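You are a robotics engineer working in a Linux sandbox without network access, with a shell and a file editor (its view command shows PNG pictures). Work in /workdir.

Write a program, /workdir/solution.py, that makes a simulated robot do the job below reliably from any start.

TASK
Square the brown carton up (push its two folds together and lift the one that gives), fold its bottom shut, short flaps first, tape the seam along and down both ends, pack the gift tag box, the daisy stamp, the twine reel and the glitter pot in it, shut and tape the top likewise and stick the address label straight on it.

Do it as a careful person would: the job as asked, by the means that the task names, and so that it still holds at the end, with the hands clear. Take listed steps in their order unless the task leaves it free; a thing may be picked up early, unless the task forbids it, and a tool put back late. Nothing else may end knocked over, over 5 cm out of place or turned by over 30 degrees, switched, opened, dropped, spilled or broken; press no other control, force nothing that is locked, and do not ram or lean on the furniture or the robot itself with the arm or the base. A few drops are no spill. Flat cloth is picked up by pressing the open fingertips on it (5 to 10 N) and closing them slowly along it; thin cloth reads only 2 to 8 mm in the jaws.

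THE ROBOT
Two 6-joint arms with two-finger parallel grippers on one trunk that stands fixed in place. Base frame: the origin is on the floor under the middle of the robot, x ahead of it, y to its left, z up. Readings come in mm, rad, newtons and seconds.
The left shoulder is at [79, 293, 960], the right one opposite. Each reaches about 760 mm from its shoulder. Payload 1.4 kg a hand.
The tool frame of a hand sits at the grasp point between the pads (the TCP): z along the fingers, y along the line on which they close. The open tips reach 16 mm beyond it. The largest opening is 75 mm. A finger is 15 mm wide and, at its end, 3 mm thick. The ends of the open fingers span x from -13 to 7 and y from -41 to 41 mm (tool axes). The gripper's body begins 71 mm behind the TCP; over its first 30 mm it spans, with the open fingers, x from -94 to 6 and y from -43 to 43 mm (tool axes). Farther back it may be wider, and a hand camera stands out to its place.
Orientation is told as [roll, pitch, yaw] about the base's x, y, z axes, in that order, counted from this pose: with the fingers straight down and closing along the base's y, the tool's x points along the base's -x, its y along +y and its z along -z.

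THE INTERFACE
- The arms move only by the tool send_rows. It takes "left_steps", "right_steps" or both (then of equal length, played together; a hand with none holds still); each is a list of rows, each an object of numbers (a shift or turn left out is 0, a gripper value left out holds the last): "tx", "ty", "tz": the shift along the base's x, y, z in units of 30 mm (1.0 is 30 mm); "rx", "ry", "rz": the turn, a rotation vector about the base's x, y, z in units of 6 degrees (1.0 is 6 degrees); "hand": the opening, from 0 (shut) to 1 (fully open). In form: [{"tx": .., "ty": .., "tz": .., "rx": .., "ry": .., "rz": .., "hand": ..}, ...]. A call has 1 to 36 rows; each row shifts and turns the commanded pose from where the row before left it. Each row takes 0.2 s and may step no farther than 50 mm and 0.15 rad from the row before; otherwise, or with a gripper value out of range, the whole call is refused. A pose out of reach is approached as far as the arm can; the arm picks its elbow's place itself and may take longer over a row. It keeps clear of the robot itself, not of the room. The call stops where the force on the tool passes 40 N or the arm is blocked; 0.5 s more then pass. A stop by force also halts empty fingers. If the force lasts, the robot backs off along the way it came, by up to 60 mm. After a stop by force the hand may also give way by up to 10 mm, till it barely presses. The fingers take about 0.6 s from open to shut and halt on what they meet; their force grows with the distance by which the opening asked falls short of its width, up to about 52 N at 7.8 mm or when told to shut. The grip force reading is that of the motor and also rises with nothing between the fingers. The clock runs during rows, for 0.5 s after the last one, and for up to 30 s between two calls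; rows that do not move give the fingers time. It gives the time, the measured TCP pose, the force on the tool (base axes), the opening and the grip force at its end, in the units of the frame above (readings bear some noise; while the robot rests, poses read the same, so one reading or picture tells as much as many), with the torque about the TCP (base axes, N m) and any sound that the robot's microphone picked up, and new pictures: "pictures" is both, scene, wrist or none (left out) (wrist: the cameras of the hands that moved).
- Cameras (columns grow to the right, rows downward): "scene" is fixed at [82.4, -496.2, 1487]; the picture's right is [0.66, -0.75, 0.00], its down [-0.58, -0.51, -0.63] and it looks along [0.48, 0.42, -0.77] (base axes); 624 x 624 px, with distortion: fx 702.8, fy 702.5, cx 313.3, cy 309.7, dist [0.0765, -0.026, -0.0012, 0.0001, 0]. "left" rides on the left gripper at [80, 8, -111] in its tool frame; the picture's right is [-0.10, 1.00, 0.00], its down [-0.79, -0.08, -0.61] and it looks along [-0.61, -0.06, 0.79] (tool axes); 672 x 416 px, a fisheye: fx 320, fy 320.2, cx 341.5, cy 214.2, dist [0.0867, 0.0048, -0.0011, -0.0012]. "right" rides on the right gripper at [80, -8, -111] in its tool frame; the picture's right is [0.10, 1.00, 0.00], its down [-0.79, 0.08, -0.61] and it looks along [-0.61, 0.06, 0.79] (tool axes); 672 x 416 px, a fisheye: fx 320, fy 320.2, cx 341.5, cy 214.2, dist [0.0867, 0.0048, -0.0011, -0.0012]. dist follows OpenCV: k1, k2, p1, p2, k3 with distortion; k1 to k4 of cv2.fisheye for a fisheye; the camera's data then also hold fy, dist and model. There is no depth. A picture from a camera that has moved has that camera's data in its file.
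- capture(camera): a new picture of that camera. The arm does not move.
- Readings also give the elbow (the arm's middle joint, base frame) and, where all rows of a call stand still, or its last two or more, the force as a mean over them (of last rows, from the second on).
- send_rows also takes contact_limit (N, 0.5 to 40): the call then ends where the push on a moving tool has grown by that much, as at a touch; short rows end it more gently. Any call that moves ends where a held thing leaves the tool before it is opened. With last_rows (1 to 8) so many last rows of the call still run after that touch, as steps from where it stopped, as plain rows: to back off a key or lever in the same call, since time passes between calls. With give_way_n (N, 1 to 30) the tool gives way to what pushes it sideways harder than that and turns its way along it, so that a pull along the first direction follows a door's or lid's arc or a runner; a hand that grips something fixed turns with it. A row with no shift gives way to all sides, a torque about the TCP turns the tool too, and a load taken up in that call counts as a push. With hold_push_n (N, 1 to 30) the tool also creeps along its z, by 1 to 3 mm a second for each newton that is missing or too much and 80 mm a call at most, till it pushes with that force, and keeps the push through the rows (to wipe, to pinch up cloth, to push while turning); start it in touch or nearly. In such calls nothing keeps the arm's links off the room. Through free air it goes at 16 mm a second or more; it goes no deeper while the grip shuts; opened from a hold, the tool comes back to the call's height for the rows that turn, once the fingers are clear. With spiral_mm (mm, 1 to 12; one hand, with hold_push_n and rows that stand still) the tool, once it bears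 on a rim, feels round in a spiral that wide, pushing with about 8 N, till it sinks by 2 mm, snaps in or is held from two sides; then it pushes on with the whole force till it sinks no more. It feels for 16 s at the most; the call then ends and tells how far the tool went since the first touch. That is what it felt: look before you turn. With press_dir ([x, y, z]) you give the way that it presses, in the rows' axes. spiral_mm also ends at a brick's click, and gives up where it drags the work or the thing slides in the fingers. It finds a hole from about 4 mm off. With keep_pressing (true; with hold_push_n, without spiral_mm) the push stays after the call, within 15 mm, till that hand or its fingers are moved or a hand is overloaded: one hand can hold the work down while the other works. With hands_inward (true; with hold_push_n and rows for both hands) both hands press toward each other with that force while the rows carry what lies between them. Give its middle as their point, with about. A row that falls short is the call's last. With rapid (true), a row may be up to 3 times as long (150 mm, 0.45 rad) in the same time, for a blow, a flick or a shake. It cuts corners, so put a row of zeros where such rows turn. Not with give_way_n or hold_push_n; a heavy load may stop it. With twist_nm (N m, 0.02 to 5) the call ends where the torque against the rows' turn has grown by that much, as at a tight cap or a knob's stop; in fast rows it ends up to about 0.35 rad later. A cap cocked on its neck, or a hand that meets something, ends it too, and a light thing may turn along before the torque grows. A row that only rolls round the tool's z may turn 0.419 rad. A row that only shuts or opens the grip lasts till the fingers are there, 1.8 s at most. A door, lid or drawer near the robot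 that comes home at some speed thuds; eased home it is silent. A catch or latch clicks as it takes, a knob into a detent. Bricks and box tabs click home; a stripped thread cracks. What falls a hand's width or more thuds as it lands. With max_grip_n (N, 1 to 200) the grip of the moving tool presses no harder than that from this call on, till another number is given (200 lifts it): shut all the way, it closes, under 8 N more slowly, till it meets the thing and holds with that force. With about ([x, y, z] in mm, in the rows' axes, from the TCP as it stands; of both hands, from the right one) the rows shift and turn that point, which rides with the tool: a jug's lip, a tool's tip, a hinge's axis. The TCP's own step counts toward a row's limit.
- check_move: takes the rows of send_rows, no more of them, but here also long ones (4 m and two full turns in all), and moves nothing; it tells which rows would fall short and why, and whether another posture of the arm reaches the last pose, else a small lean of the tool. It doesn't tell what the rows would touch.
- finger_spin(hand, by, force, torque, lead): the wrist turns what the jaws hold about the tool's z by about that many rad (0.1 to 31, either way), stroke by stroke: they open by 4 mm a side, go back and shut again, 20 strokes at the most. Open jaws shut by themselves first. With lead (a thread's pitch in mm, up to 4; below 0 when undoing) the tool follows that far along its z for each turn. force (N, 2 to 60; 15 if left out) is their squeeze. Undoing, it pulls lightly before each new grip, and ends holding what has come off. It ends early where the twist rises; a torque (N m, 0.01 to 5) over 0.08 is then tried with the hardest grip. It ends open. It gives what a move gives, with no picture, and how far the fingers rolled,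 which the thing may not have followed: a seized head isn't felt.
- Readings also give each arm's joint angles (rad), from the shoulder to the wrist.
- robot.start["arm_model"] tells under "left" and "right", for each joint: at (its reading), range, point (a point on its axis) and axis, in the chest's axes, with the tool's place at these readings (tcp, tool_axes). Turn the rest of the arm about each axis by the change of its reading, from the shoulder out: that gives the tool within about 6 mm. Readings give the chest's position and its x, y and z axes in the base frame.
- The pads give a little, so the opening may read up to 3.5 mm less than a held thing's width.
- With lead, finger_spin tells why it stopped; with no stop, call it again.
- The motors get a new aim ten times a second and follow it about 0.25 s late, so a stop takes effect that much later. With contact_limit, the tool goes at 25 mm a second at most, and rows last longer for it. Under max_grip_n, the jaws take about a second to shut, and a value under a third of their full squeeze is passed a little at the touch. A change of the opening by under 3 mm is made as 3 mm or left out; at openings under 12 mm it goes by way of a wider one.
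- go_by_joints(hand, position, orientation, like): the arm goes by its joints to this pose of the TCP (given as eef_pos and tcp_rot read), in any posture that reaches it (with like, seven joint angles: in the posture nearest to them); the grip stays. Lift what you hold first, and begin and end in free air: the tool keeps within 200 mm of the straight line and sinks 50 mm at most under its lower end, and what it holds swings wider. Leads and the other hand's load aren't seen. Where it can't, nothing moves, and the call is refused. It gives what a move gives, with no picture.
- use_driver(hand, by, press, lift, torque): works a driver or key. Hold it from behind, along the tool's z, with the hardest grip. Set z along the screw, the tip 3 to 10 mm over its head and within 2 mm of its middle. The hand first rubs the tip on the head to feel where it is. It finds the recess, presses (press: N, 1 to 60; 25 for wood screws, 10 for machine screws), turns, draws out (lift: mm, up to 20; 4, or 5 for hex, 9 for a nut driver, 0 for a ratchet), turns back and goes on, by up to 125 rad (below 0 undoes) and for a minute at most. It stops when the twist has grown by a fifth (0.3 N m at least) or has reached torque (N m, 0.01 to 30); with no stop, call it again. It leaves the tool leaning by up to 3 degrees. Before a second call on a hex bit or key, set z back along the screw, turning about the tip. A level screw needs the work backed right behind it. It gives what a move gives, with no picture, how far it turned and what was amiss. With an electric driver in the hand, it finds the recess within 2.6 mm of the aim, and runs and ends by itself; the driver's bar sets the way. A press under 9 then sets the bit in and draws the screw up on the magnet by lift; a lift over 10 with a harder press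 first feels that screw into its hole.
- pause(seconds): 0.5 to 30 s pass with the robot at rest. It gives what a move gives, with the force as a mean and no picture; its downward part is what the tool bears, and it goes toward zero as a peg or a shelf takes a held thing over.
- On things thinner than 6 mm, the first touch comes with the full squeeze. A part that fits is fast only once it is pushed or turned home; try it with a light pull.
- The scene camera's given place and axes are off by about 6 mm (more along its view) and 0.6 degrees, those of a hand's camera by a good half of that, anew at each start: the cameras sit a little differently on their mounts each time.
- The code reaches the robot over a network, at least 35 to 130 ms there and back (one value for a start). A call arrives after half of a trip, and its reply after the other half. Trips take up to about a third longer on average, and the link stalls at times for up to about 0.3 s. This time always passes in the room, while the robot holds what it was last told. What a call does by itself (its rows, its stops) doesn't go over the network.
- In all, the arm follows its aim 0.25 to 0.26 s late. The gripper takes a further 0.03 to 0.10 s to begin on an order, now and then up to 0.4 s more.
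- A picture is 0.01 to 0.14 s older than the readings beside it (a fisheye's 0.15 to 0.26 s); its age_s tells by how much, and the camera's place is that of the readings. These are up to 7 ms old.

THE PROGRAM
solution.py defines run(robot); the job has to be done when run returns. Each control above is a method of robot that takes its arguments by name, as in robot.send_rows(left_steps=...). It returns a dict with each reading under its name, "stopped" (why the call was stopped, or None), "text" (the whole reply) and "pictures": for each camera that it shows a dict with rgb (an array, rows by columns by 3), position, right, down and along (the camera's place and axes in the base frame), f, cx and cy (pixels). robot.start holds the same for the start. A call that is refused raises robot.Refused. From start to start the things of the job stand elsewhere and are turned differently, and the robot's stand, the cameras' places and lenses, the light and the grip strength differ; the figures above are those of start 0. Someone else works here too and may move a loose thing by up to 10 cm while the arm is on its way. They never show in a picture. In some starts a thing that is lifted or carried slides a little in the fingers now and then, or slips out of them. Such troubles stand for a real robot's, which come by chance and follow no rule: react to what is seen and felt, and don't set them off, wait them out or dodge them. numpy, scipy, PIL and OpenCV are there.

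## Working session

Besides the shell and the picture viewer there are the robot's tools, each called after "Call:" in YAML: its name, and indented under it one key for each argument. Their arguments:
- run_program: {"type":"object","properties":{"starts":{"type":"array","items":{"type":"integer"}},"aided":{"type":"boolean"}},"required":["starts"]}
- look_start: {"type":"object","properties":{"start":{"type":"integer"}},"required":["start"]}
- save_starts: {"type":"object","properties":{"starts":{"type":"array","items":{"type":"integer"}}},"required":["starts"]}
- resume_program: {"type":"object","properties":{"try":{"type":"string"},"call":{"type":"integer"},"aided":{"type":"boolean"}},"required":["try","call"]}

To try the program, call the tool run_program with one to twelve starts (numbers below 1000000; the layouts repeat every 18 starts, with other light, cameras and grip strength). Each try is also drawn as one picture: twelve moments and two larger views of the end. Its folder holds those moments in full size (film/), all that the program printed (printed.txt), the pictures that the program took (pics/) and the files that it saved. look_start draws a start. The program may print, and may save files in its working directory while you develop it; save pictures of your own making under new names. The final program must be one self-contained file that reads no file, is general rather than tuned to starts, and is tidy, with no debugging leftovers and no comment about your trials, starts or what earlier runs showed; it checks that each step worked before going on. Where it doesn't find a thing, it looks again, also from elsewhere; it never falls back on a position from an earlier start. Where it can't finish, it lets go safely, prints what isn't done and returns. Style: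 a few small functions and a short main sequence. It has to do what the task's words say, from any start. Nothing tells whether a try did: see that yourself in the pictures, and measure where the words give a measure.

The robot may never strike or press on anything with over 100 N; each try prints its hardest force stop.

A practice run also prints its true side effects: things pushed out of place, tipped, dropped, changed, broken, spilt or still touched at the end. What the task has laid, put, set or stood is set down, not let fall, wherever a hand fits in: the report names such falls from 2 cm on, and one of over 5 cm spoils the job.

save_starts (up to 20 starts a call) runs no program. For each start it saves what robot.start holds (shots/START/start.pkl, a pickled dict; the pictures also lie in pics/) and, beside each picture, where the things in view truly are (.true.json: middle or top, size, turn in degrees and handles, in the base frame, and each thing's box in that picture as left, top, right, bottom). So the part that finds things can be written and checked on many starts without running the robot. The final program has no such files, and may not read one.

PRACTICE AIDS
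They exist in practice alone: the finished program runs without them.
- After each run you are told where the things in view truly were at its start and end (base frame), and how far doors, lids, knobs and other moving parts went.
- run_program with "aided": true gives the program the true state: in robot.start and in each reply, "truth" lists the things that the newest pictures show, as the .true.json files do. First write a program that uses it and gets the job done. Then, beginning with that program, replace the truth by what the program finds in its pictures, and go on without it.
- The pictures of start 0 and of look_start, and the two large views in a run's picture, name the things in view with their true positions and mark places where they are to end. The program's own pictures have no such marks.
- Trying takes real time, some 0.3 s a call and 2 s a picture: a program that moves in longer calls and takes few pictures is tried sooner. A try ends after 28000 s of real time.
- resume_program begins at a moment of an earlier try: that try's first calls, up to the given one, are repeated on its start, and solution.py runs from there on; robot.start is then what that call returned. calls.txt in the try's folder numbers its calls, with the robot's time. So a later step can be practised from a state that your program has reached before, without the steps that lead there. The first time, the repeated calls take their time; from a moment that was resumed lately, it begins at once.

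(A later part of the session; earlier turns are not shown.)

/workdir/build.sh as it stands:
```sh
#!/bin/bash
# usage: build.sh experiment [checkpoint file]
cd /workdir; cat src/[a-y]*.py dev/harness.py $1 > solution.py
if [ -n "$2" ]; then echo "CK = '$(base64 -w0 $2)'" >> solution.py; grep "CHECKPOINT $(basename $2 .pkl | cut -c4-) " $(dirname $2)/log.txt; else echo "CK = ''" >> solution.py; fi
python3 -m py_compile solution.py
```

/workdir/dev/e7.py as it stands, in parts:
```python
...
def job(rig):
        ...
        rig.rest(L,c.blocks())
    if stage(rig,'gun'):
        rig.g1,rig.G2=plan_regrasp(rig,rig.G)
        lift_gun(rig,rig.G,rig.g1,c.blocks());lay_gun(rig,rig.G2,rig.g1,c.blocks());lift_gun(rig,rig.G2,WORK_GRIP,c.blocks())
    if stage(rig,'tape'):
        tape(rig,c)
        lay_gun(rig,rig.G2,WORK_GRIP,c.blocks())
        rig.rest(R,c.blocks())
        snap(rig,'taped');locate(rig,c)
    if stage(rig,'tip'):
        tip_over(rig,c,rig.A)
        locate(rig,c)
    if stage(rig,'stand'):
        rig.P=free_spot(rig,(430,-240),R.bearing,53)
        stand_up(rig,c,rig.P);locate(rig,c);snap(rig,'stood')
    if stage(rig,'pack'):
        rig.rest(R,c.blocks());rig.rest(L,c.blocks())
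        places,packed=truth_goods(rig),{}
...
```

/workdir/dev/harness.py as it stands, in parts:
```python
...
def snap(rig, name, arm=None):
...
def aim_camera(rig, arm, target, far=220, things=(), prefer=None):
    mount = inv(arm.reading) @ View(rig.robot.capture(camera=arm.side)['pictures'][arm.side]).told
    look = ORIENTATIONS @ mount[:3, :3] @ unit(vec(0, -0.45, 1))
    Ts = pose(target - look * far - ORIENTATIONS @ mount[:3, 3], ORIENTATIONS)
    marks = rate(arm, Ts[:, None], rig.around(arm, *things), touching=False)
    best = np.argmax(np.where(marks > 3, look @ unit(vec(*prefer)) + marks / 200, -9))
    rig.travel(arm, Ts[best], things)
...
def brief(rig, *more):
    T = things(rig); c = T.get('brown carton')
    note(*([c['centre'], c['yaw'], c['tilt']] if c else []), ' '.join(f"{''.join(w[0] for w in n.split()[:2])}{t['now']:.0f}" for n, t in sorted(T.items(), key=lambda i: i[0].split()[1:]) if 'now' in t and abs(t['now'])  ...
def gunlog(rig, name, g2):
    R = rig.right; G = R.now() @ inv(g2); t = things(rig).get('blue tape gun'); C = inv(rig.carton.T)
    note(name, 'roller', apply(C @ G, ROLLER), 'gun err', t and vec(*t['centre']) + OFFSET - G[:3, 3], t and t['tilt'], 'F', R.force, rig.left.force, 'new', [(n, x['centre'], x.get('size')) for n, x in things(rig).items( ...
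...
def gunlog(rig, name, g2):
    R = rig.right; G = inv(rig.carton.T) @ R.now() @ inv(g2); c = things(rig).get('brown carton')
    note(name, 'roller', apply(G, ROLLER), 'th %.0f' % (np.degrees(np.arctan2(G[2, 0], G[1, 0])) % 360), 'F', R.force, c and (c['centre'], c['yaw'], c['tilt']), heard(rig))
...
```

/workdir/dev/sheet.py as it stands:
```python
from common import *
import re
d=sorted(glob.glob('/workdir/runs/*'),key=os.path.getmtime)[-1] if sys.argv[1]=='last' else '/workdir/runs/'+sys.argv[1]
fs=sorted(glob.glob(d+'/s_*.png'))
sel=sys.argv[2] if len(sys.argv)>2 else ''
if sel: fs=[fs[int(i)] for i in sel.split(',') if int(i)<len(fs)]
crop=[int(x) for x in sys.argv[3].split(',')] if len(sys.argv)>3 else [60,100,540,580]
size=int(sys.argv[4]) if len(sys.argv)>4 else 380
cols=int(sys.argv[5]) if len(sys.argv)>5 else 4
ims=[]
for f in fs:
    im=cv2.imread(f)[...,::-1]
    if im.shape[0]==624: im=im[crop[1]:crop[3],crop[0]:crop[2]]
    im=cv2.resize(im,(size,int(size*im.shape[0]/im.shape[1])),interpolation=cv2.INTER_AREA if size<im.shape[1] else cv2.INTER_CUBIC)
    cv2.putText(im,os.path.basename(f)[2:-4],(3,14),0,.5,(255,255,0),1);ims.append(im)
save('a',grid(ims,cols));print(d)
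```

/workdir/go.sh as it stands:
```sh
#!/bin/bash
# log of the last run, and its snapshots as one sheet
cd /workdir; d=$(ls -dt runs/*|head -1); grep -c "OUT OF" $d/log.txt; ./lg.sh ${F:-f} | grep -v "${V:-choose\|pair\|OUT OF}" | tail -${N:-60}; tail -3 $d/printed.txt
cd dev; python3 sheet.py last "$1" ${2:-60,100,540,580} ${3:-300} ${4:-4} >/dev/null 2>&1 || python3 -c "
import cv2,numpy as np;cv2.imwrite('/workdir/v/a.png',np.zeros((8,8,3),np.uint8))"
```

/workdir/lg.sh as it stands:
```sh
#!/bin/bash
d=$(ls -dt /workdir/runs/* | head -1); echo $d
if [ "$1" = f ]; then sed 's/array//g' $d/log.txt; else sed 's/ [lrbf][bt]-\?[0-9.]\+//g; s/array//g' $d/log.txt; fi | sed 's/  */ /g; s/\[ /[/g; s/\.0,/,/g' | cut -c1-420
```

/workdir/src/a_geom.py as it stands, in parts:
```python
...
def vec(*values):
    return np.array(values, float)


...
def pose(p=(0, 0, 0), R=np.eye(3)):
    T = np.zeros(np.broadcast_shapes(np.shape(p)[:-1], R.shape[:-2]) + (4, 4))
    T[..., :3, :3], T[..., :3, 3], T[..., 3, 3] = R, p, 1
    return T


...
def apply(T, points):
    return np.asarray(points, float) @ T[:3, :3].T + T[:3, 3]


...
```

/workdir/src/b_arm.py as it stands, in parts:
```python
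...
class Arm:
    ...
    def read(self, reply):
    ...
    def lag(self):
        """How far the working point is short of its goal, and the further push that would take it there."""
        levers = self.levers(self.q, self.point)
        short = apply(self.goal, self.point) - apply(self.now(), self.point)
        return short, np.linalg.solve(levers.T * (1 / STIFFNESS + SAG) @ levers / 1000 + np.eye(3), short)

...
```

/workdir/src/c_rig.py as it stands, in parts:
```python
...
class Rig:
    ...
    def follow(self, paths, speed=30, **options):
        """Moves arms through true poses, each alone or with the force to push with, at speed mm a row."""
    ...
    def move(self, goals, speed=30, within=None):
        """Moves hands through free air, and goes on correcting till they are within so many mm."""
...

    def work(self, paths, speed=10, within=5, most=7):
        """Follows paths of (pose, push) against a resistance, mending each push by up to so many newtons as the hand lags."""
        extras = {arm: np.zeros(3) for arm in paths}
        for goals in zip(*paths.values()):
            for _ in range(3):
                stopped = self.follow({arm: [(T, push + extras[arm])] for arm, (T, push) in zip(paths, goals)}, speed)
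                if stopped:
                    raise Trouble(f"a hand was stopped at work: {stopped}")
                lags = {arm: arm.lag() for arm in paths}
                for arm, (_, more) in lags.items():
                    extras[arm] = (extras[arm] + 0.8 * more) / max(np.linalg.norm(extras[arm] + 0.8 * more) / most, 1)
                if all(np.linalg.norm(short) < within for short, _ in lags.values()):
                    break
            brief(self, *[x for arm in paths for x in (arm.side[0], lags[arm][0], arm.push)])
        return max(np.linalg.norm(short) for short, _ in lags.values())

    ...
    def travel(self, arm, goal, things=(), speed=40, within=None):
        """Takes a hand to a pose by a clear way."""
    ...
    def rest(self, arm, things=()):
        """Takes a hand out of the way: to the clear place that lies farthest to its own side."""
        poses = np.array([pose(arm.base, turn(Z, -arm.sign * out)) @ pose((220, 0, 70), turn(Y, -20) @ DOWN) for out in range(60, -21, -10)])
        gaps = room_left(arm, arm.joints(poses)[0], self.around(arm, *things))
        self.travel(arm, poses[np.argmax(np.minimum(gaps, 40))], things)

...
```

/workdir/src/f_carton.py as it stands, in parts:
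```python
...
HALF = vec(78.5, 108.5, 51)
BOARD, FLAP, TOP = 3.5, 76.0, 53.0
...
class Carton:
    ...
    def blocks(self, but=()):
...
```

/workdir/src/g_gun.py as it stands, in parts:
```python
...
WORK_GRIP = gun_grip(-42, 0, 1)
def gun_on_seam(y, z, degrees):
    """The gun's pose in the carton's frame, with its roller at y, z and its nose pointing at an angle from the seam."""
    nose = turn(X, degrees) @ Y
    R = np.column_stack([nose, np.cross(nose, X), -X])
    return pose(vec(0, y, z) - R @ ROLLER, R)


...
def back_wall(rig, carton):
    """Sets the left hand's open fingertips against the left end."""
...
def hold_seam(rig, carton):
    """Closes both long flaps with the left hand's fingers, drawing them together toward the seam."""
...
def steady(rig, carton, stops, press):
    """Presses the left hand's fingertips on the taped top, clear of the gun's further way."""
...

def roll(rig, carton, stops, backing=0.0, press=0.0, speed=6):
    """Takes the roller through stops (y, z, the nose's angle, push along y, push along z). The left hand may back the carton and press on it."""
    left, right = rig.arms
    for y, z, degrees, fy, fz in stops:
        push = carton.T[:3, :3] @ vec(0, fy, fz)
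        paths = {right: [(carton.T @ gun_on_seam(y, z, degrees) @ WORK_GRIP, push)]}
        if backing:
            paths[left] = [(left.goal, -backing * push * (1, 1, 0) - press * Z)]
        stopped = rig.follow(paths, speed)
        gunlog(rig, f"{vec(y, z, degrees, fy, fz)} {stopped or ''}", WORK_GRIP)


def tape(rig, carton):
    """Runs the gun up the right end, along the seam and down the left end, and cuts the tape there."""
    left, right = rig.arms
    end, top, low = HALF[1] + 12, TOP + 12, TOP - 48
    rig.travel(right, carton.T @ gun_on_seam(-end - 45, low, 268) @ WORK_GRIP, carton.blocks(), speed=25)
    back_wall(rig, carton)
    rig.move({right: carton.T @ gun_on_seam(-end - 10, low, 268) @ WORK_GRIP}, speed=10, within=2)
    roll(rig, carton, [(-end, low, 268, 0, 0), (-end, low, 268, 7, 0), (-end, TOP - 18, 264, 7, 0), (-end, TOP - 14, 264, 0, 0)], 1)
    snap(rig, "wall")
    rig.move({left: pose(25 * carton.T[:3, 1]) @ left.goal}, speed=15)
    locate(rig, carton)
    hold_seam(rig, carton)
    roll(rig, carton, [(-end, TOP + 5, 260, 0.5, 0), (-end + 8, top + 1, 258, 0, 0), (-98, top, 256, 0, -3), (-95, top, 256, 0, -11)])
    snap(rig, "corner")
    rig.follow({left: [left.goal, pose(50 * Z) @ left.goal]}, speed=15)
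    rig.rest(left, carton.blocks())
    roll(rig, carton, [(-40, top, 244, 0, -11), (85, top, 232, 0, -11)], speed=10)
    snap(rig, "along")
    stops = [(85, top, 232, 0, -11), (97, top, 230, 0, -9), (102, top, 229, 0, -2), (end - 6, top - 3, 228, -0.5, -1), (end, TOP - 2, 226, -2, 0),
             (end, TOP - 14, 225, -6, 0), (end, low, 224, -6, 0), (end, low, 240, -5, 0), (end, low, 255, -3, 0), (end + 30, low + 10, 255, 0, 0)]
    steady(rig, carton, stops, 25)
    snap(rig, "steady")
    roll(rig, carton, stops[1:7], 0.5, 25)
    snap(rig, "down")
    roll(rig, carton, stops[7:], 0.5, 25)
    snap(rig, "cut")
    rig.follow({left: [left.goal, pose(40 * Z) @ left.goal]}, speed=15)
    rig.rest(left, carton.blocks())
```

View /workdir/v/a.png

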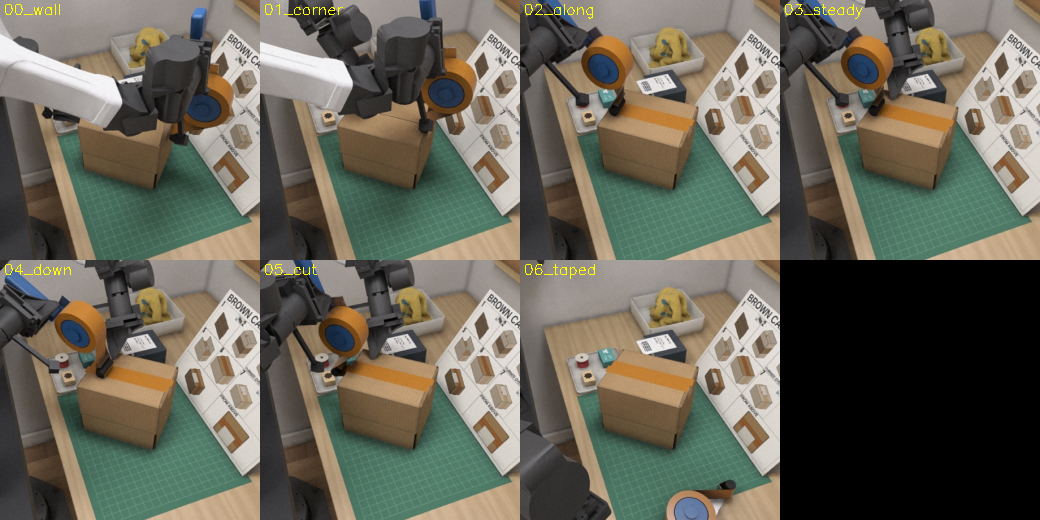

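```bash
cd /workdir && python3 - <<'EOF'
p='src/g_gun.py';s=open(p).read()
a=s.index('def roll(')
s=s[:a]+'''def roll(rig, carton, stops, backing=0.0, press=0.0, speed=6):
    """Takes the roller through stops (y, z, the nose's angle, push along y, push along z). The left hand may back the carton and press on it."""
    left, right = rig.arms
    pushes = vec(*[(0, *stop[3:]) for stop in stops]) @ carton.T[:3, :3].T
    paths = {right: [(carton.T @ gun_on_seam(*stop[:3]) @ WORK_GRIP, push) for stop, push in zip(stops, pushes)]}
    if backing:
        paths[left] = [(left.goal, -backing * push * (1, 1, 0) - press * Z) for push in pushes]
    return rig.work(paths, speed, within=4, most=3, log=lambda: gunlog(rig, f"{right.push}", WORK_GRIP))


def tape(rig, carton):
    """Runs the gun up the right end, along the seam and down the left end, and cuts the tape there."""
    left, right = rig.arms
    end, top, low = HALF[1] + 12, TOP + 11, TOP - 48
    rig.travel(right, carton.T @ gun_on_seam(-end - 45, low, 268) @ WORK_GRIP, carton.blocks(), speed=25)
    back_wall(rig, carton)
    rig.move({right: carton.T @ gun_on_seam(-end - 10, low, 268) @ WORK_GRIP}, speed=10, within=2)
    roll(rig, carton, [(-end, low, 268, 0, 0), (-end, low, 268, 7, 0), (-end, TOP - 16, 264, 7, 0), (-end, TOP - 14, 264, 0, 0)], 1)
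    snap(rig, "wall")
    rig.move({left: pose(25 * carton.T[:3, 1]) @ left.goal}, speed=15)
    locate(rig, carton)
    hold_seam(rig, carton)
    roll(rig, carton, [(-end - 2, TOP + 5, 260, 0, 0), (-end + 8, top + 3, 258, 0, 0), (-98, top, 256, 0, -3), (-95, top, 256, 0, -11)])
    snap(rig, "corner")
    rig.follow({left: [left.goal, pose(50 * Z) @ left.goal]}, speed=15)
    rig.rest(left, carton.blocks())
    roll(rig, carton, [(y, top, 243 - y / 8, 0.5, -11) for y in (-55, -10, 35, 80)], speed=10)
    snap(rig, "along")
    stops = [(80, top, 233, 0, -11), (96, top, 230, 0.5, -9), (104, top, 229, 0.5, -2), (end + 3, top - 3, 228, 0.5, 0), (end + 4, TOP - 14, 226, 0, -0.5),
             (end, TOP - 16, 225, -6, 0), (end, low, 224, -6, -0.5), (end, low, 240, -5, 0), (end, low, 255, -3, 0), (end + 30, low + 10, 255, 0, 0)]
    steady(rig, carton, stops, 25)
    snap(rig, "steady")
    roll(rig, carton, stops[1:5])
    roll(rig, carton, stops[5:7], 0.5, 25)
    snap(rig, "down")
    roll(rig, carton, stops[7:], 0.5, 25)
    snap(rig, "cut")
    rig.follow({left: [left.goal, pose(40 * Z) @ left.goal]}, speed=15)
    rig.rest(left, carton.blocks())
'''
open(p,'w').write(s)
p='src/c_rig.py';s=open(p).read()
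s=s.replace("def work(self, paths, speed=10, within=5, most=7):","def work(self, paths, speed=10, within=5, most=7, log=None):")
s=s.replace('''                lags = {arm: arm.lag() for arm in paths}
''','''                lags = {arm: arm.lag() for arm in paths}
                log and log()
''').replace("            brief(self, *[","            log or brief(self, *[")
open(p,'w').write(s)
p='dev/e7.py';s=open(p).read()
s=s.replace("snap(rig,'taped');locate(rig,c)","snap(rig,'taped');locate(rig,c)\n        aim_camera(rig,L,apply(c.T,(0,108,30)),200,c.blocks(),apply(c.T,(0,-1,-.5))-c.T[:3,3]);snap(rig,'end',L);rig.rest(L,c.blocks())")
open(p,'w').write(s)
EOF
./build.sh dev/e7.py runs/065_start16/ck_tape.pkl
```

```text
[249] CHECKPOINT tape t 401.4
```

Call:
resume_program:
  try: "runs/065_start16"
  call: 249
  aided: true

```text
start 16: the program ran to its end; ended at 561 s after 100 calls; force stops 0; side effects: none; picture: runs/069_start16/film.png
truly, at the start (base frame, mm): brown carton middle [425.0, -140.0, 742.0], turned -90.0 degrees; gift tag box middle [422.0, 160.0, 758.0], turned -90.0 degrees; brown carton inside top [380.0, -140.0, 818.0], turned -90.0 degrees; daisy stamp middle [338.0, 83.0, 756.0], turned -90.0 degrees; twine reel middle [338.0, 167.0, 761.0], turned -90.0 degrees; glitter pot middle [422.0, 75.0, 761.0], turned -90.0 degrees; address label middle [579.0, 105.0, 815.0], turned -90.0 degrees; brown carton left bottom flap middle [340.0, -110.0, 748.0], turned to 0.0 degrees (shut 90.0, open 0.0); brown carton front bottom flap middle [336.0, -140.0, 742.0], turned to 0.0 degrees (shut 90.0, open 0.0); picking tray middle [380.0, 125.0, 746.0], turned -90.0 degrees; brown carton left wall middle [425.0, -110.0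, 748.0], turned to 2.0 degrees (shut 90.0, open 0.0); brown carton back bottom flap middle [336.0, -290.0, 751.0], turned to 0.0 degrees (shut 90.0, open 0.0); brown carton left top flap middle [510.0, -110.0, 748.0], turned to 0.0 degrees (shut 90.0, open 0.0); brown carton back wall middle [425.0, -290.0, 751.0], turned to 178.0 degrees (shut 90.0, open 0.0); brown carton front top flap middle [514.0, -140.0, 742.0], turned to 0.0 degrees (shut 90.0, open 0.0); brown carton right bottom flap middle [340.0, -320.0, 744.0], turned to -0.0 degrees (shut 90.0, open 0.0)
truly, at the end (base frame, mm): brown carton middle [418.0, -188.0, 866.0], turned -38.0 degrees; gift tag box middle [422.0, 161.0, 758.0], turned -90.0 degrees; brown carton inside top [465.0, -127.0, 911.0], turned -38.0 degrees; daisy stamp middle [338.0, 84.0, 756.0], turned -90.0 degrees; twine reel middle [338.0, 168.0, 761.0], turned -90.0 degrees; glitter pot middle [422.0, 76.0, 761.0], turned -90.0 degrees; address label middle [579.0, 105.0, 815.0], turned -90.0 degrees; blue tape gun middle [421.0, -483.0, 769.0], turned 44.0 degrees; picking tray middle [380.0, 126.0, 746.0], turned -90.0 degrees; brown carton front bottom flap middle [441.0, -158.0, 917.0], turned to 90.2 degrees (shut 90.0, open 0.0); brown carton left wall middle [383.0, -63.0, 866.0], turned to 87.5 degrees (shut 90.0, open 0.0)
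truly, parts that move: brown carton left bottom flap turns from 90 (shut) to 0 (open) degrees: 0 at the start, 0 to 90.1 on the way, 90 at the end; brown carton front bottom flap turns from 90 (shut) to 0 (open) degrees: 0 at the start, 0 to 90.3 on the way, 90.2 at the end; brown carton left wall turns from 90 (shut) to 0 (open) degrees: 2 at the start, 2 to 87.5 on the way, 87.5 at the end; brown carton back bottom flap turns from 90 (shut) to 0 (open) degrees: 0 at the start, 0 to 90.3 on the way, 90.3 at the end; brown carton left top flap turns from 90 (shut) to 0 (open) degrees: 0 at the start, -0.6 to 0 on the way, -0.5 at the end; brown carton back wall turns from 90 (shut) to 0 (open) degrees: 178 at the start, 92.5 to 178 on the way, 92.5 at the end; brown carton front top flap turns from 90 (shut) to 0 (open) degrees: 0 at the start, 0 to 0.7 on the way, 0.6 at the end; brown carton right bottom flap turns from 90 (shut) to 0 (open) degrees: -0 at the start, -0 to 90.1 on the way, 90 at the end
```

```bash
cd /workdir && V=zzz N=42 ./go.sh "3,4,5,6,7" 100,40,560,500 330 3
```

```text
0
[290] [-0. 0.5 -7.8] roller [-3.1 -8.3 63.1] th 245 F [4. -1.3 3.7] ([412, -184, 866.0], -40, 90) rip, rip
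[291] [0.4 0.7 -7.8] roller [-2.7 37.2 63.1] th 239 F [3.7 0.1 3.6] ([412, -184, 866.0], -40, 90) rip
[292] [1. 1. -8.7] roller [-1.2 80.1 64.1] th 233 F [3.2 0.6 4.4] ([412, -184, 866.0], -40, 90) rip, rip
[293] along ([412, -184, 866.0], -40, 90) lb90 fb90 bb90 rb90 lt-0 lw87 bw93 rw87 | L [286. 339.3 1016.7] [2.4 -0.8 1.2] R [340.4 -7.6 1098.5] [3.2 0.6 4.4]
[293] choose left 247 of 30780 mark 4.3 cost 11.9 along [-0. -64.3 -76.6] cam [-96.6 19.8 -16.6]
[293] steady at [41. 53.3 56. ] 7.485338880451749
[299] [411, -186, 866.0] -40.0 90 lb90 bb90 fb90 rb90 lw87 l [6.4 -3.2 1.9] [1.3 -1. -5.1]
[302] [411, -186, 866.0] -40.0 90 lb90 bb90 fb90 rb90 lw87 l [6. -1.8 -0.1] [2.4 -1.9 -18.6]
[303] steady ([411, -186, 866.0], -40, 90) lb90 bb90 fb90 rb90 lt-0 bt0 lw87 bw93 | L [434.5 -64.1 922.1] [1.3 0.1 20.5] R [339.4 -6.7 1098. ] [2.9 -0.5 3.8]
[304] [-0.3 0.3 -7.9] roller [-3.5 92.1 64. ] th 229 F [0.8 -2.4 1.2] ([411, -186, 866.0], -40, 90) rip
[305] [-0.2 0.7 -8.3] roller [-3.4 92.6 63.4] th 229 F [0.5 -2.3 3. ] ([411, -186, 866.0], -40, 90) 
[306] [-0. 1. -8.5] roller [-2. 94.1 64.5] th 229 F [0.2 -1.4 1.8] ([411, -186, 866.0], -40, 90) 
[307] [0.2 1.4 -2.6] roller [0.8 114.4 56.4] th 230 F [-0.7 0.6 -4.5] ([411, -186, 866.0], -40, 90) 
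[308] [0.5 0.8 -2.1] roller [0.8 113.6 56.9] th 230 F [0.2 0.5 -2.6] ([411, -186, 866.0], -40, 90) 
[309] [0.7 0.2 -1.5] roller [0.4 108.3 59.8] th 229 F [-2.7 -1.3 -5.3] ([411, -186, 866.0], -40, 90) 
[310] [0.6 -0.2 0.9] roller [4. 112.6 76.8] th 226 F [0.6 -2. -7.3] ([411, -186, 866.0], -40, 90) 
[311] [-0.2 0.2 0.1] roller [3.4 117.1 72.6] th 226 F [0.8 -0.6 -4. ] ([411, -186, 866.0], -40, 90) 
[312] [-0.5 0.4 -0.6] roller [2.2 119.6 67.6] th 227 F [-0.7 -1.1 -3.2] ([411, -186, 866.0], -40, 90) 
[313] [-0.4 0.2 -1.4] roller [-4.1 126.7 32.7] th 226 F [0.2 -1.5 -0.8] ([411, -186, 866.0], -40, 90) 
[314] [0. 0.3 -1.2] roller [-4.2 124.2 35.2] th 226 F [0.8 -0.5 -6.2] ([411, -186, 866.0], -40, 90) 
[315] [0.4 0.6 -1.2] roller [-2.3 124.4 36.5] th 226 F [0.6 0.7 -4.6] ([411, -186, 866.0], -40, 90) 
[316] [4.6 -3.9 0. ] roller [1.8 119. 43.5] th 225 F [-5.3 6.4 -2.5] ([411, -186, 866.0], -40, 90) rip
[317] [4.9 -3.7 -0.6] roller [2.3 118.6 43.7] th 225 F [-5.3 2.7 -1.7] ([411, -186, 866.0], -40, 90) 
[318] [5. -3.6 -1.2] roller [2.9 118.4 43.7] th 225 F [-4.8 5.5 -2.2] ([411, -186, 866.0], -40, 90) 
[319] [4.9 -3.5 -2.1] roller [-1.4 119.2 4.7] th 224 F [-3.4 3.9 -0.9] ([411, -186, 866.0], -40, 90) rip
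[320] [5. -3.4 -2.1] roller [-1.7 119.2 3.7] th 224 F [-3.5 1.5 -1.5] ([411, -186, 866.0], -40, 90) 
[321] [4.9 -3.3 -2. ] roller [-2.4 118.6 3.1] th 224 F [-2.3 3.4 -2.7] ([411, -186, 866.0], -40, 90) 
[322] down ([411, -186, 866.0], -40, 90) lb90 bb90 fb90 rb90 lt-0 bt-0 lw87 bw93 | L [434.4 -64.1 921.7] [1. -0.3 17.5] R [291.4 33.4 1021.5] [-2.3 3.4 -2.7]
[323] [3.8 -3.2 0. ] roller [-0.9 124.8 4.3] th 240 F [-5. 4.8 -4.7] ([411, -186, 866.0], -40, 90) snap
[324] [4.6 -3.1 -0.4] roller [-0.1 124.8 5.9] th 240 F [-5.4 5.7 -6.8] ([412, -186, 866.0], -40, 90) 
[325] [5.4 -3. -1.1] roller [-1.5 120.9 5.4] th 240 F [-4.6 3.8 -6.9] ([417, -188, 866.0], -38, 90) 
[326] [4.5 -1.4 -1.5] roller [1.7 125.9 8.7] th 255 F [-9. 0.8 -5.9] ([417, -188, 866.0], -38, 90) 
[327] [4.6 -1.5 -1.8] roller [1.8 125.8 9.2] th 255 F [-8. 2.5 -5.8] ([418, -187, 866.0], -38, 90) 
[328] [4.6 -1.5 -1.9] roller [2.2 125.7 9. ] th 255 F [-8.6 2.5 -1.8] ([418, -187, 866.0], -38, 90) 
[329] [2.2 0.3 -2. ] roller [-1.5 137.3 16.2] th 253 F [1.5 -0.7 -8. ] ([418, -187, 866.0], -38, 90) 
[330] [1.5 0.9 -1.9] roller [-0.9 140.6 16.9] th 253 F [2. 0. -7.5] ([418, -187, 866.0], -38, 90) 
[331] [1.2 1.5 -2.1] roller [-0.1 147.3 16.5] th 254 F [0.1 -1.4 -6.3] ([418, -187, 866.0], -38, 90) 
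[332] cut ([418, -187, 866.0], -38, 90) lb90 bb90 fb90 rb90 lt-0 bt0 lw88 bw92 | L [437. -65.1 922.8] [-0.6 1.1 17.6] R [340.9 -6.7 1071.1] [0.1 -1.4 -6.3]
[343] taped ([418, -188, 866.0], -38, 90) fb90 lw88 | L [282.1 339.6 1013.7] [1.9 0.6 0.4] R [176.2 -499.3 1018. ] [2.7 -1.4 2.4]
[344] locate [458.8 -131.6 866. ] h 52.0 shear -2.5 moved 3.9 2.0 tilt 90
[348] end ([418, -188, 866.0], -38, 90) lb90 fb90 bb90 rb90 lt-0 ft1 bt0 lw88 bw92 | L [352.5 -45.3 967.7] [-1. 0.3 0. ] R [175.5 -499.2 1017.8] [2. 0.1 1.4]
[349] CHECKPOINT tip t 561.4
```

View /workdir/v/a.png

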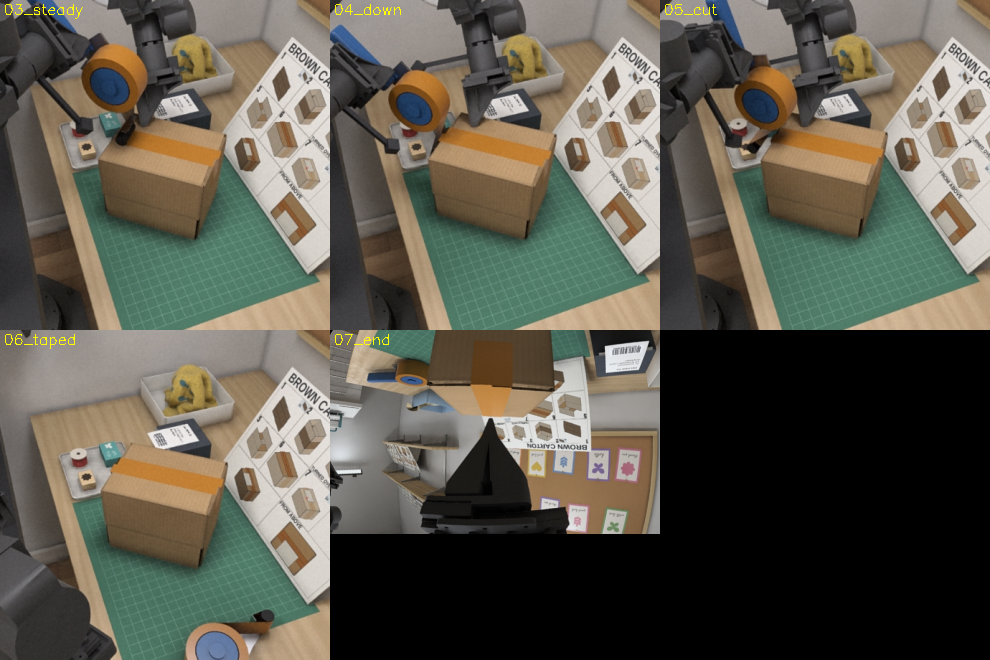

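```bash
cd /workdir; ls; wc -l src/*.py dev/*.py; cat build.sh go.sh; ls runs | tail -20
```

```text
__pycache__
build.sh
dev
go.sh
lg.sh
pics
runs
shots
solution.py
src
start0
truthtab.py
v
   121 src/a_geom.py
   160 src/b_arm.py
   114 src/b_room.py
   144 src/c_rig.py
   161 src/d_mat.py
    58 src/e_cal.py
    93 src/e_find.py
   315 src/f_carton.py
   168 src/g_gun.py
    95 src/h_pack.py
    31 dev/common.py
    33 dev/d1.py
    69 dev/dry.py
    28 dev/e1.py
    18 dev/e2.py
    13 dev/e3.py
    12 dev/e4.py
    26 dev/e5.py
    20 dev/e6.py
    52 dev/e7.py
    22 dev/e8.py
    29 dev/e_cal.py
    58 dev/fake.py
   154 dev/harness.py
     9 dev/kfit.py
    16 dev/sheet.py
    14 dev/t1.py
    25 dev/t10.py
    18 dev/t11.py
     9 dev/t12.py
    12 dev/t13.py
    11 dev/t14.py
    16 dev/t15.py
    24 dev/t16.py
    27 dev/t17.py
    13 dev/t18.py
    13 dev/t19.py
    17 dev/t2.py
     7 dev/t20.py
    16 dev/t21.py
    16 dev/t22.py
    17 dev/t23.py
    15 dev/t3.py
    16 dev/t30.py
     5 dev/t31.py
    30 dev/t32.py
    21 dev/t33.py
    17 dev/t34.py
    11 dev/t35.py
    15 dev/t36.py
    20 dev/t37.py
     8 dev/t38.py
     7 dev/t4.py
    17 dev/t5.py
    20 dev/t6.py
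    40 dev/t7.py
    17 dev/t8.py
    28 dev/t9.py
  2561 total
#!/bin/bash
# usage: build.sh experiment [checkpoint file]
cd /workdir; cat src/[a-y]*.py dev/harness.py $1 > solution.py
if [ -n "$2" ]; then echo "CK = '$(base64 -w0 $2)'" >> solution.py; grep "CHECKPOINT $(basename $2 .pkl | cut -c4-) " $(dirname $2)/log.txt; else echo "CK = ''" >> solution.py; fi
python3 -m py_compile solution.py
#!/bin/bash
# log of the last run, and its snapshots as one sheet
cd /workdir; d=$(ls -dt runs/*|head -1); grep -c "OUT OF" $d/log.txt; ./lg.sh ${F:-f} | grep -v "${V:-choose\|pair\|OUT OF}" | tail -${N:-60}; tail -3 $d/printed.txt
cd dev; python3 sheet.py last "$1" ${2:-60,100,540,580} ${3:-300} ${4:-4} >/dev/null 2>&1 || python3 -c "
import cv2,numpy as np;cv2.imwrite('/workdir/v/a.png',np.zeros((8,8,3),np.uint8))"
050_start16
051_start16
052_start16
053_start16
054_start16
055_start16
056_start16
057_start16
058_start16
059_start16
060_start16
061_start16
062_start16
063_start16
064_start16
065_start16
066_start16
067_start16
068_start16
069_start16
```

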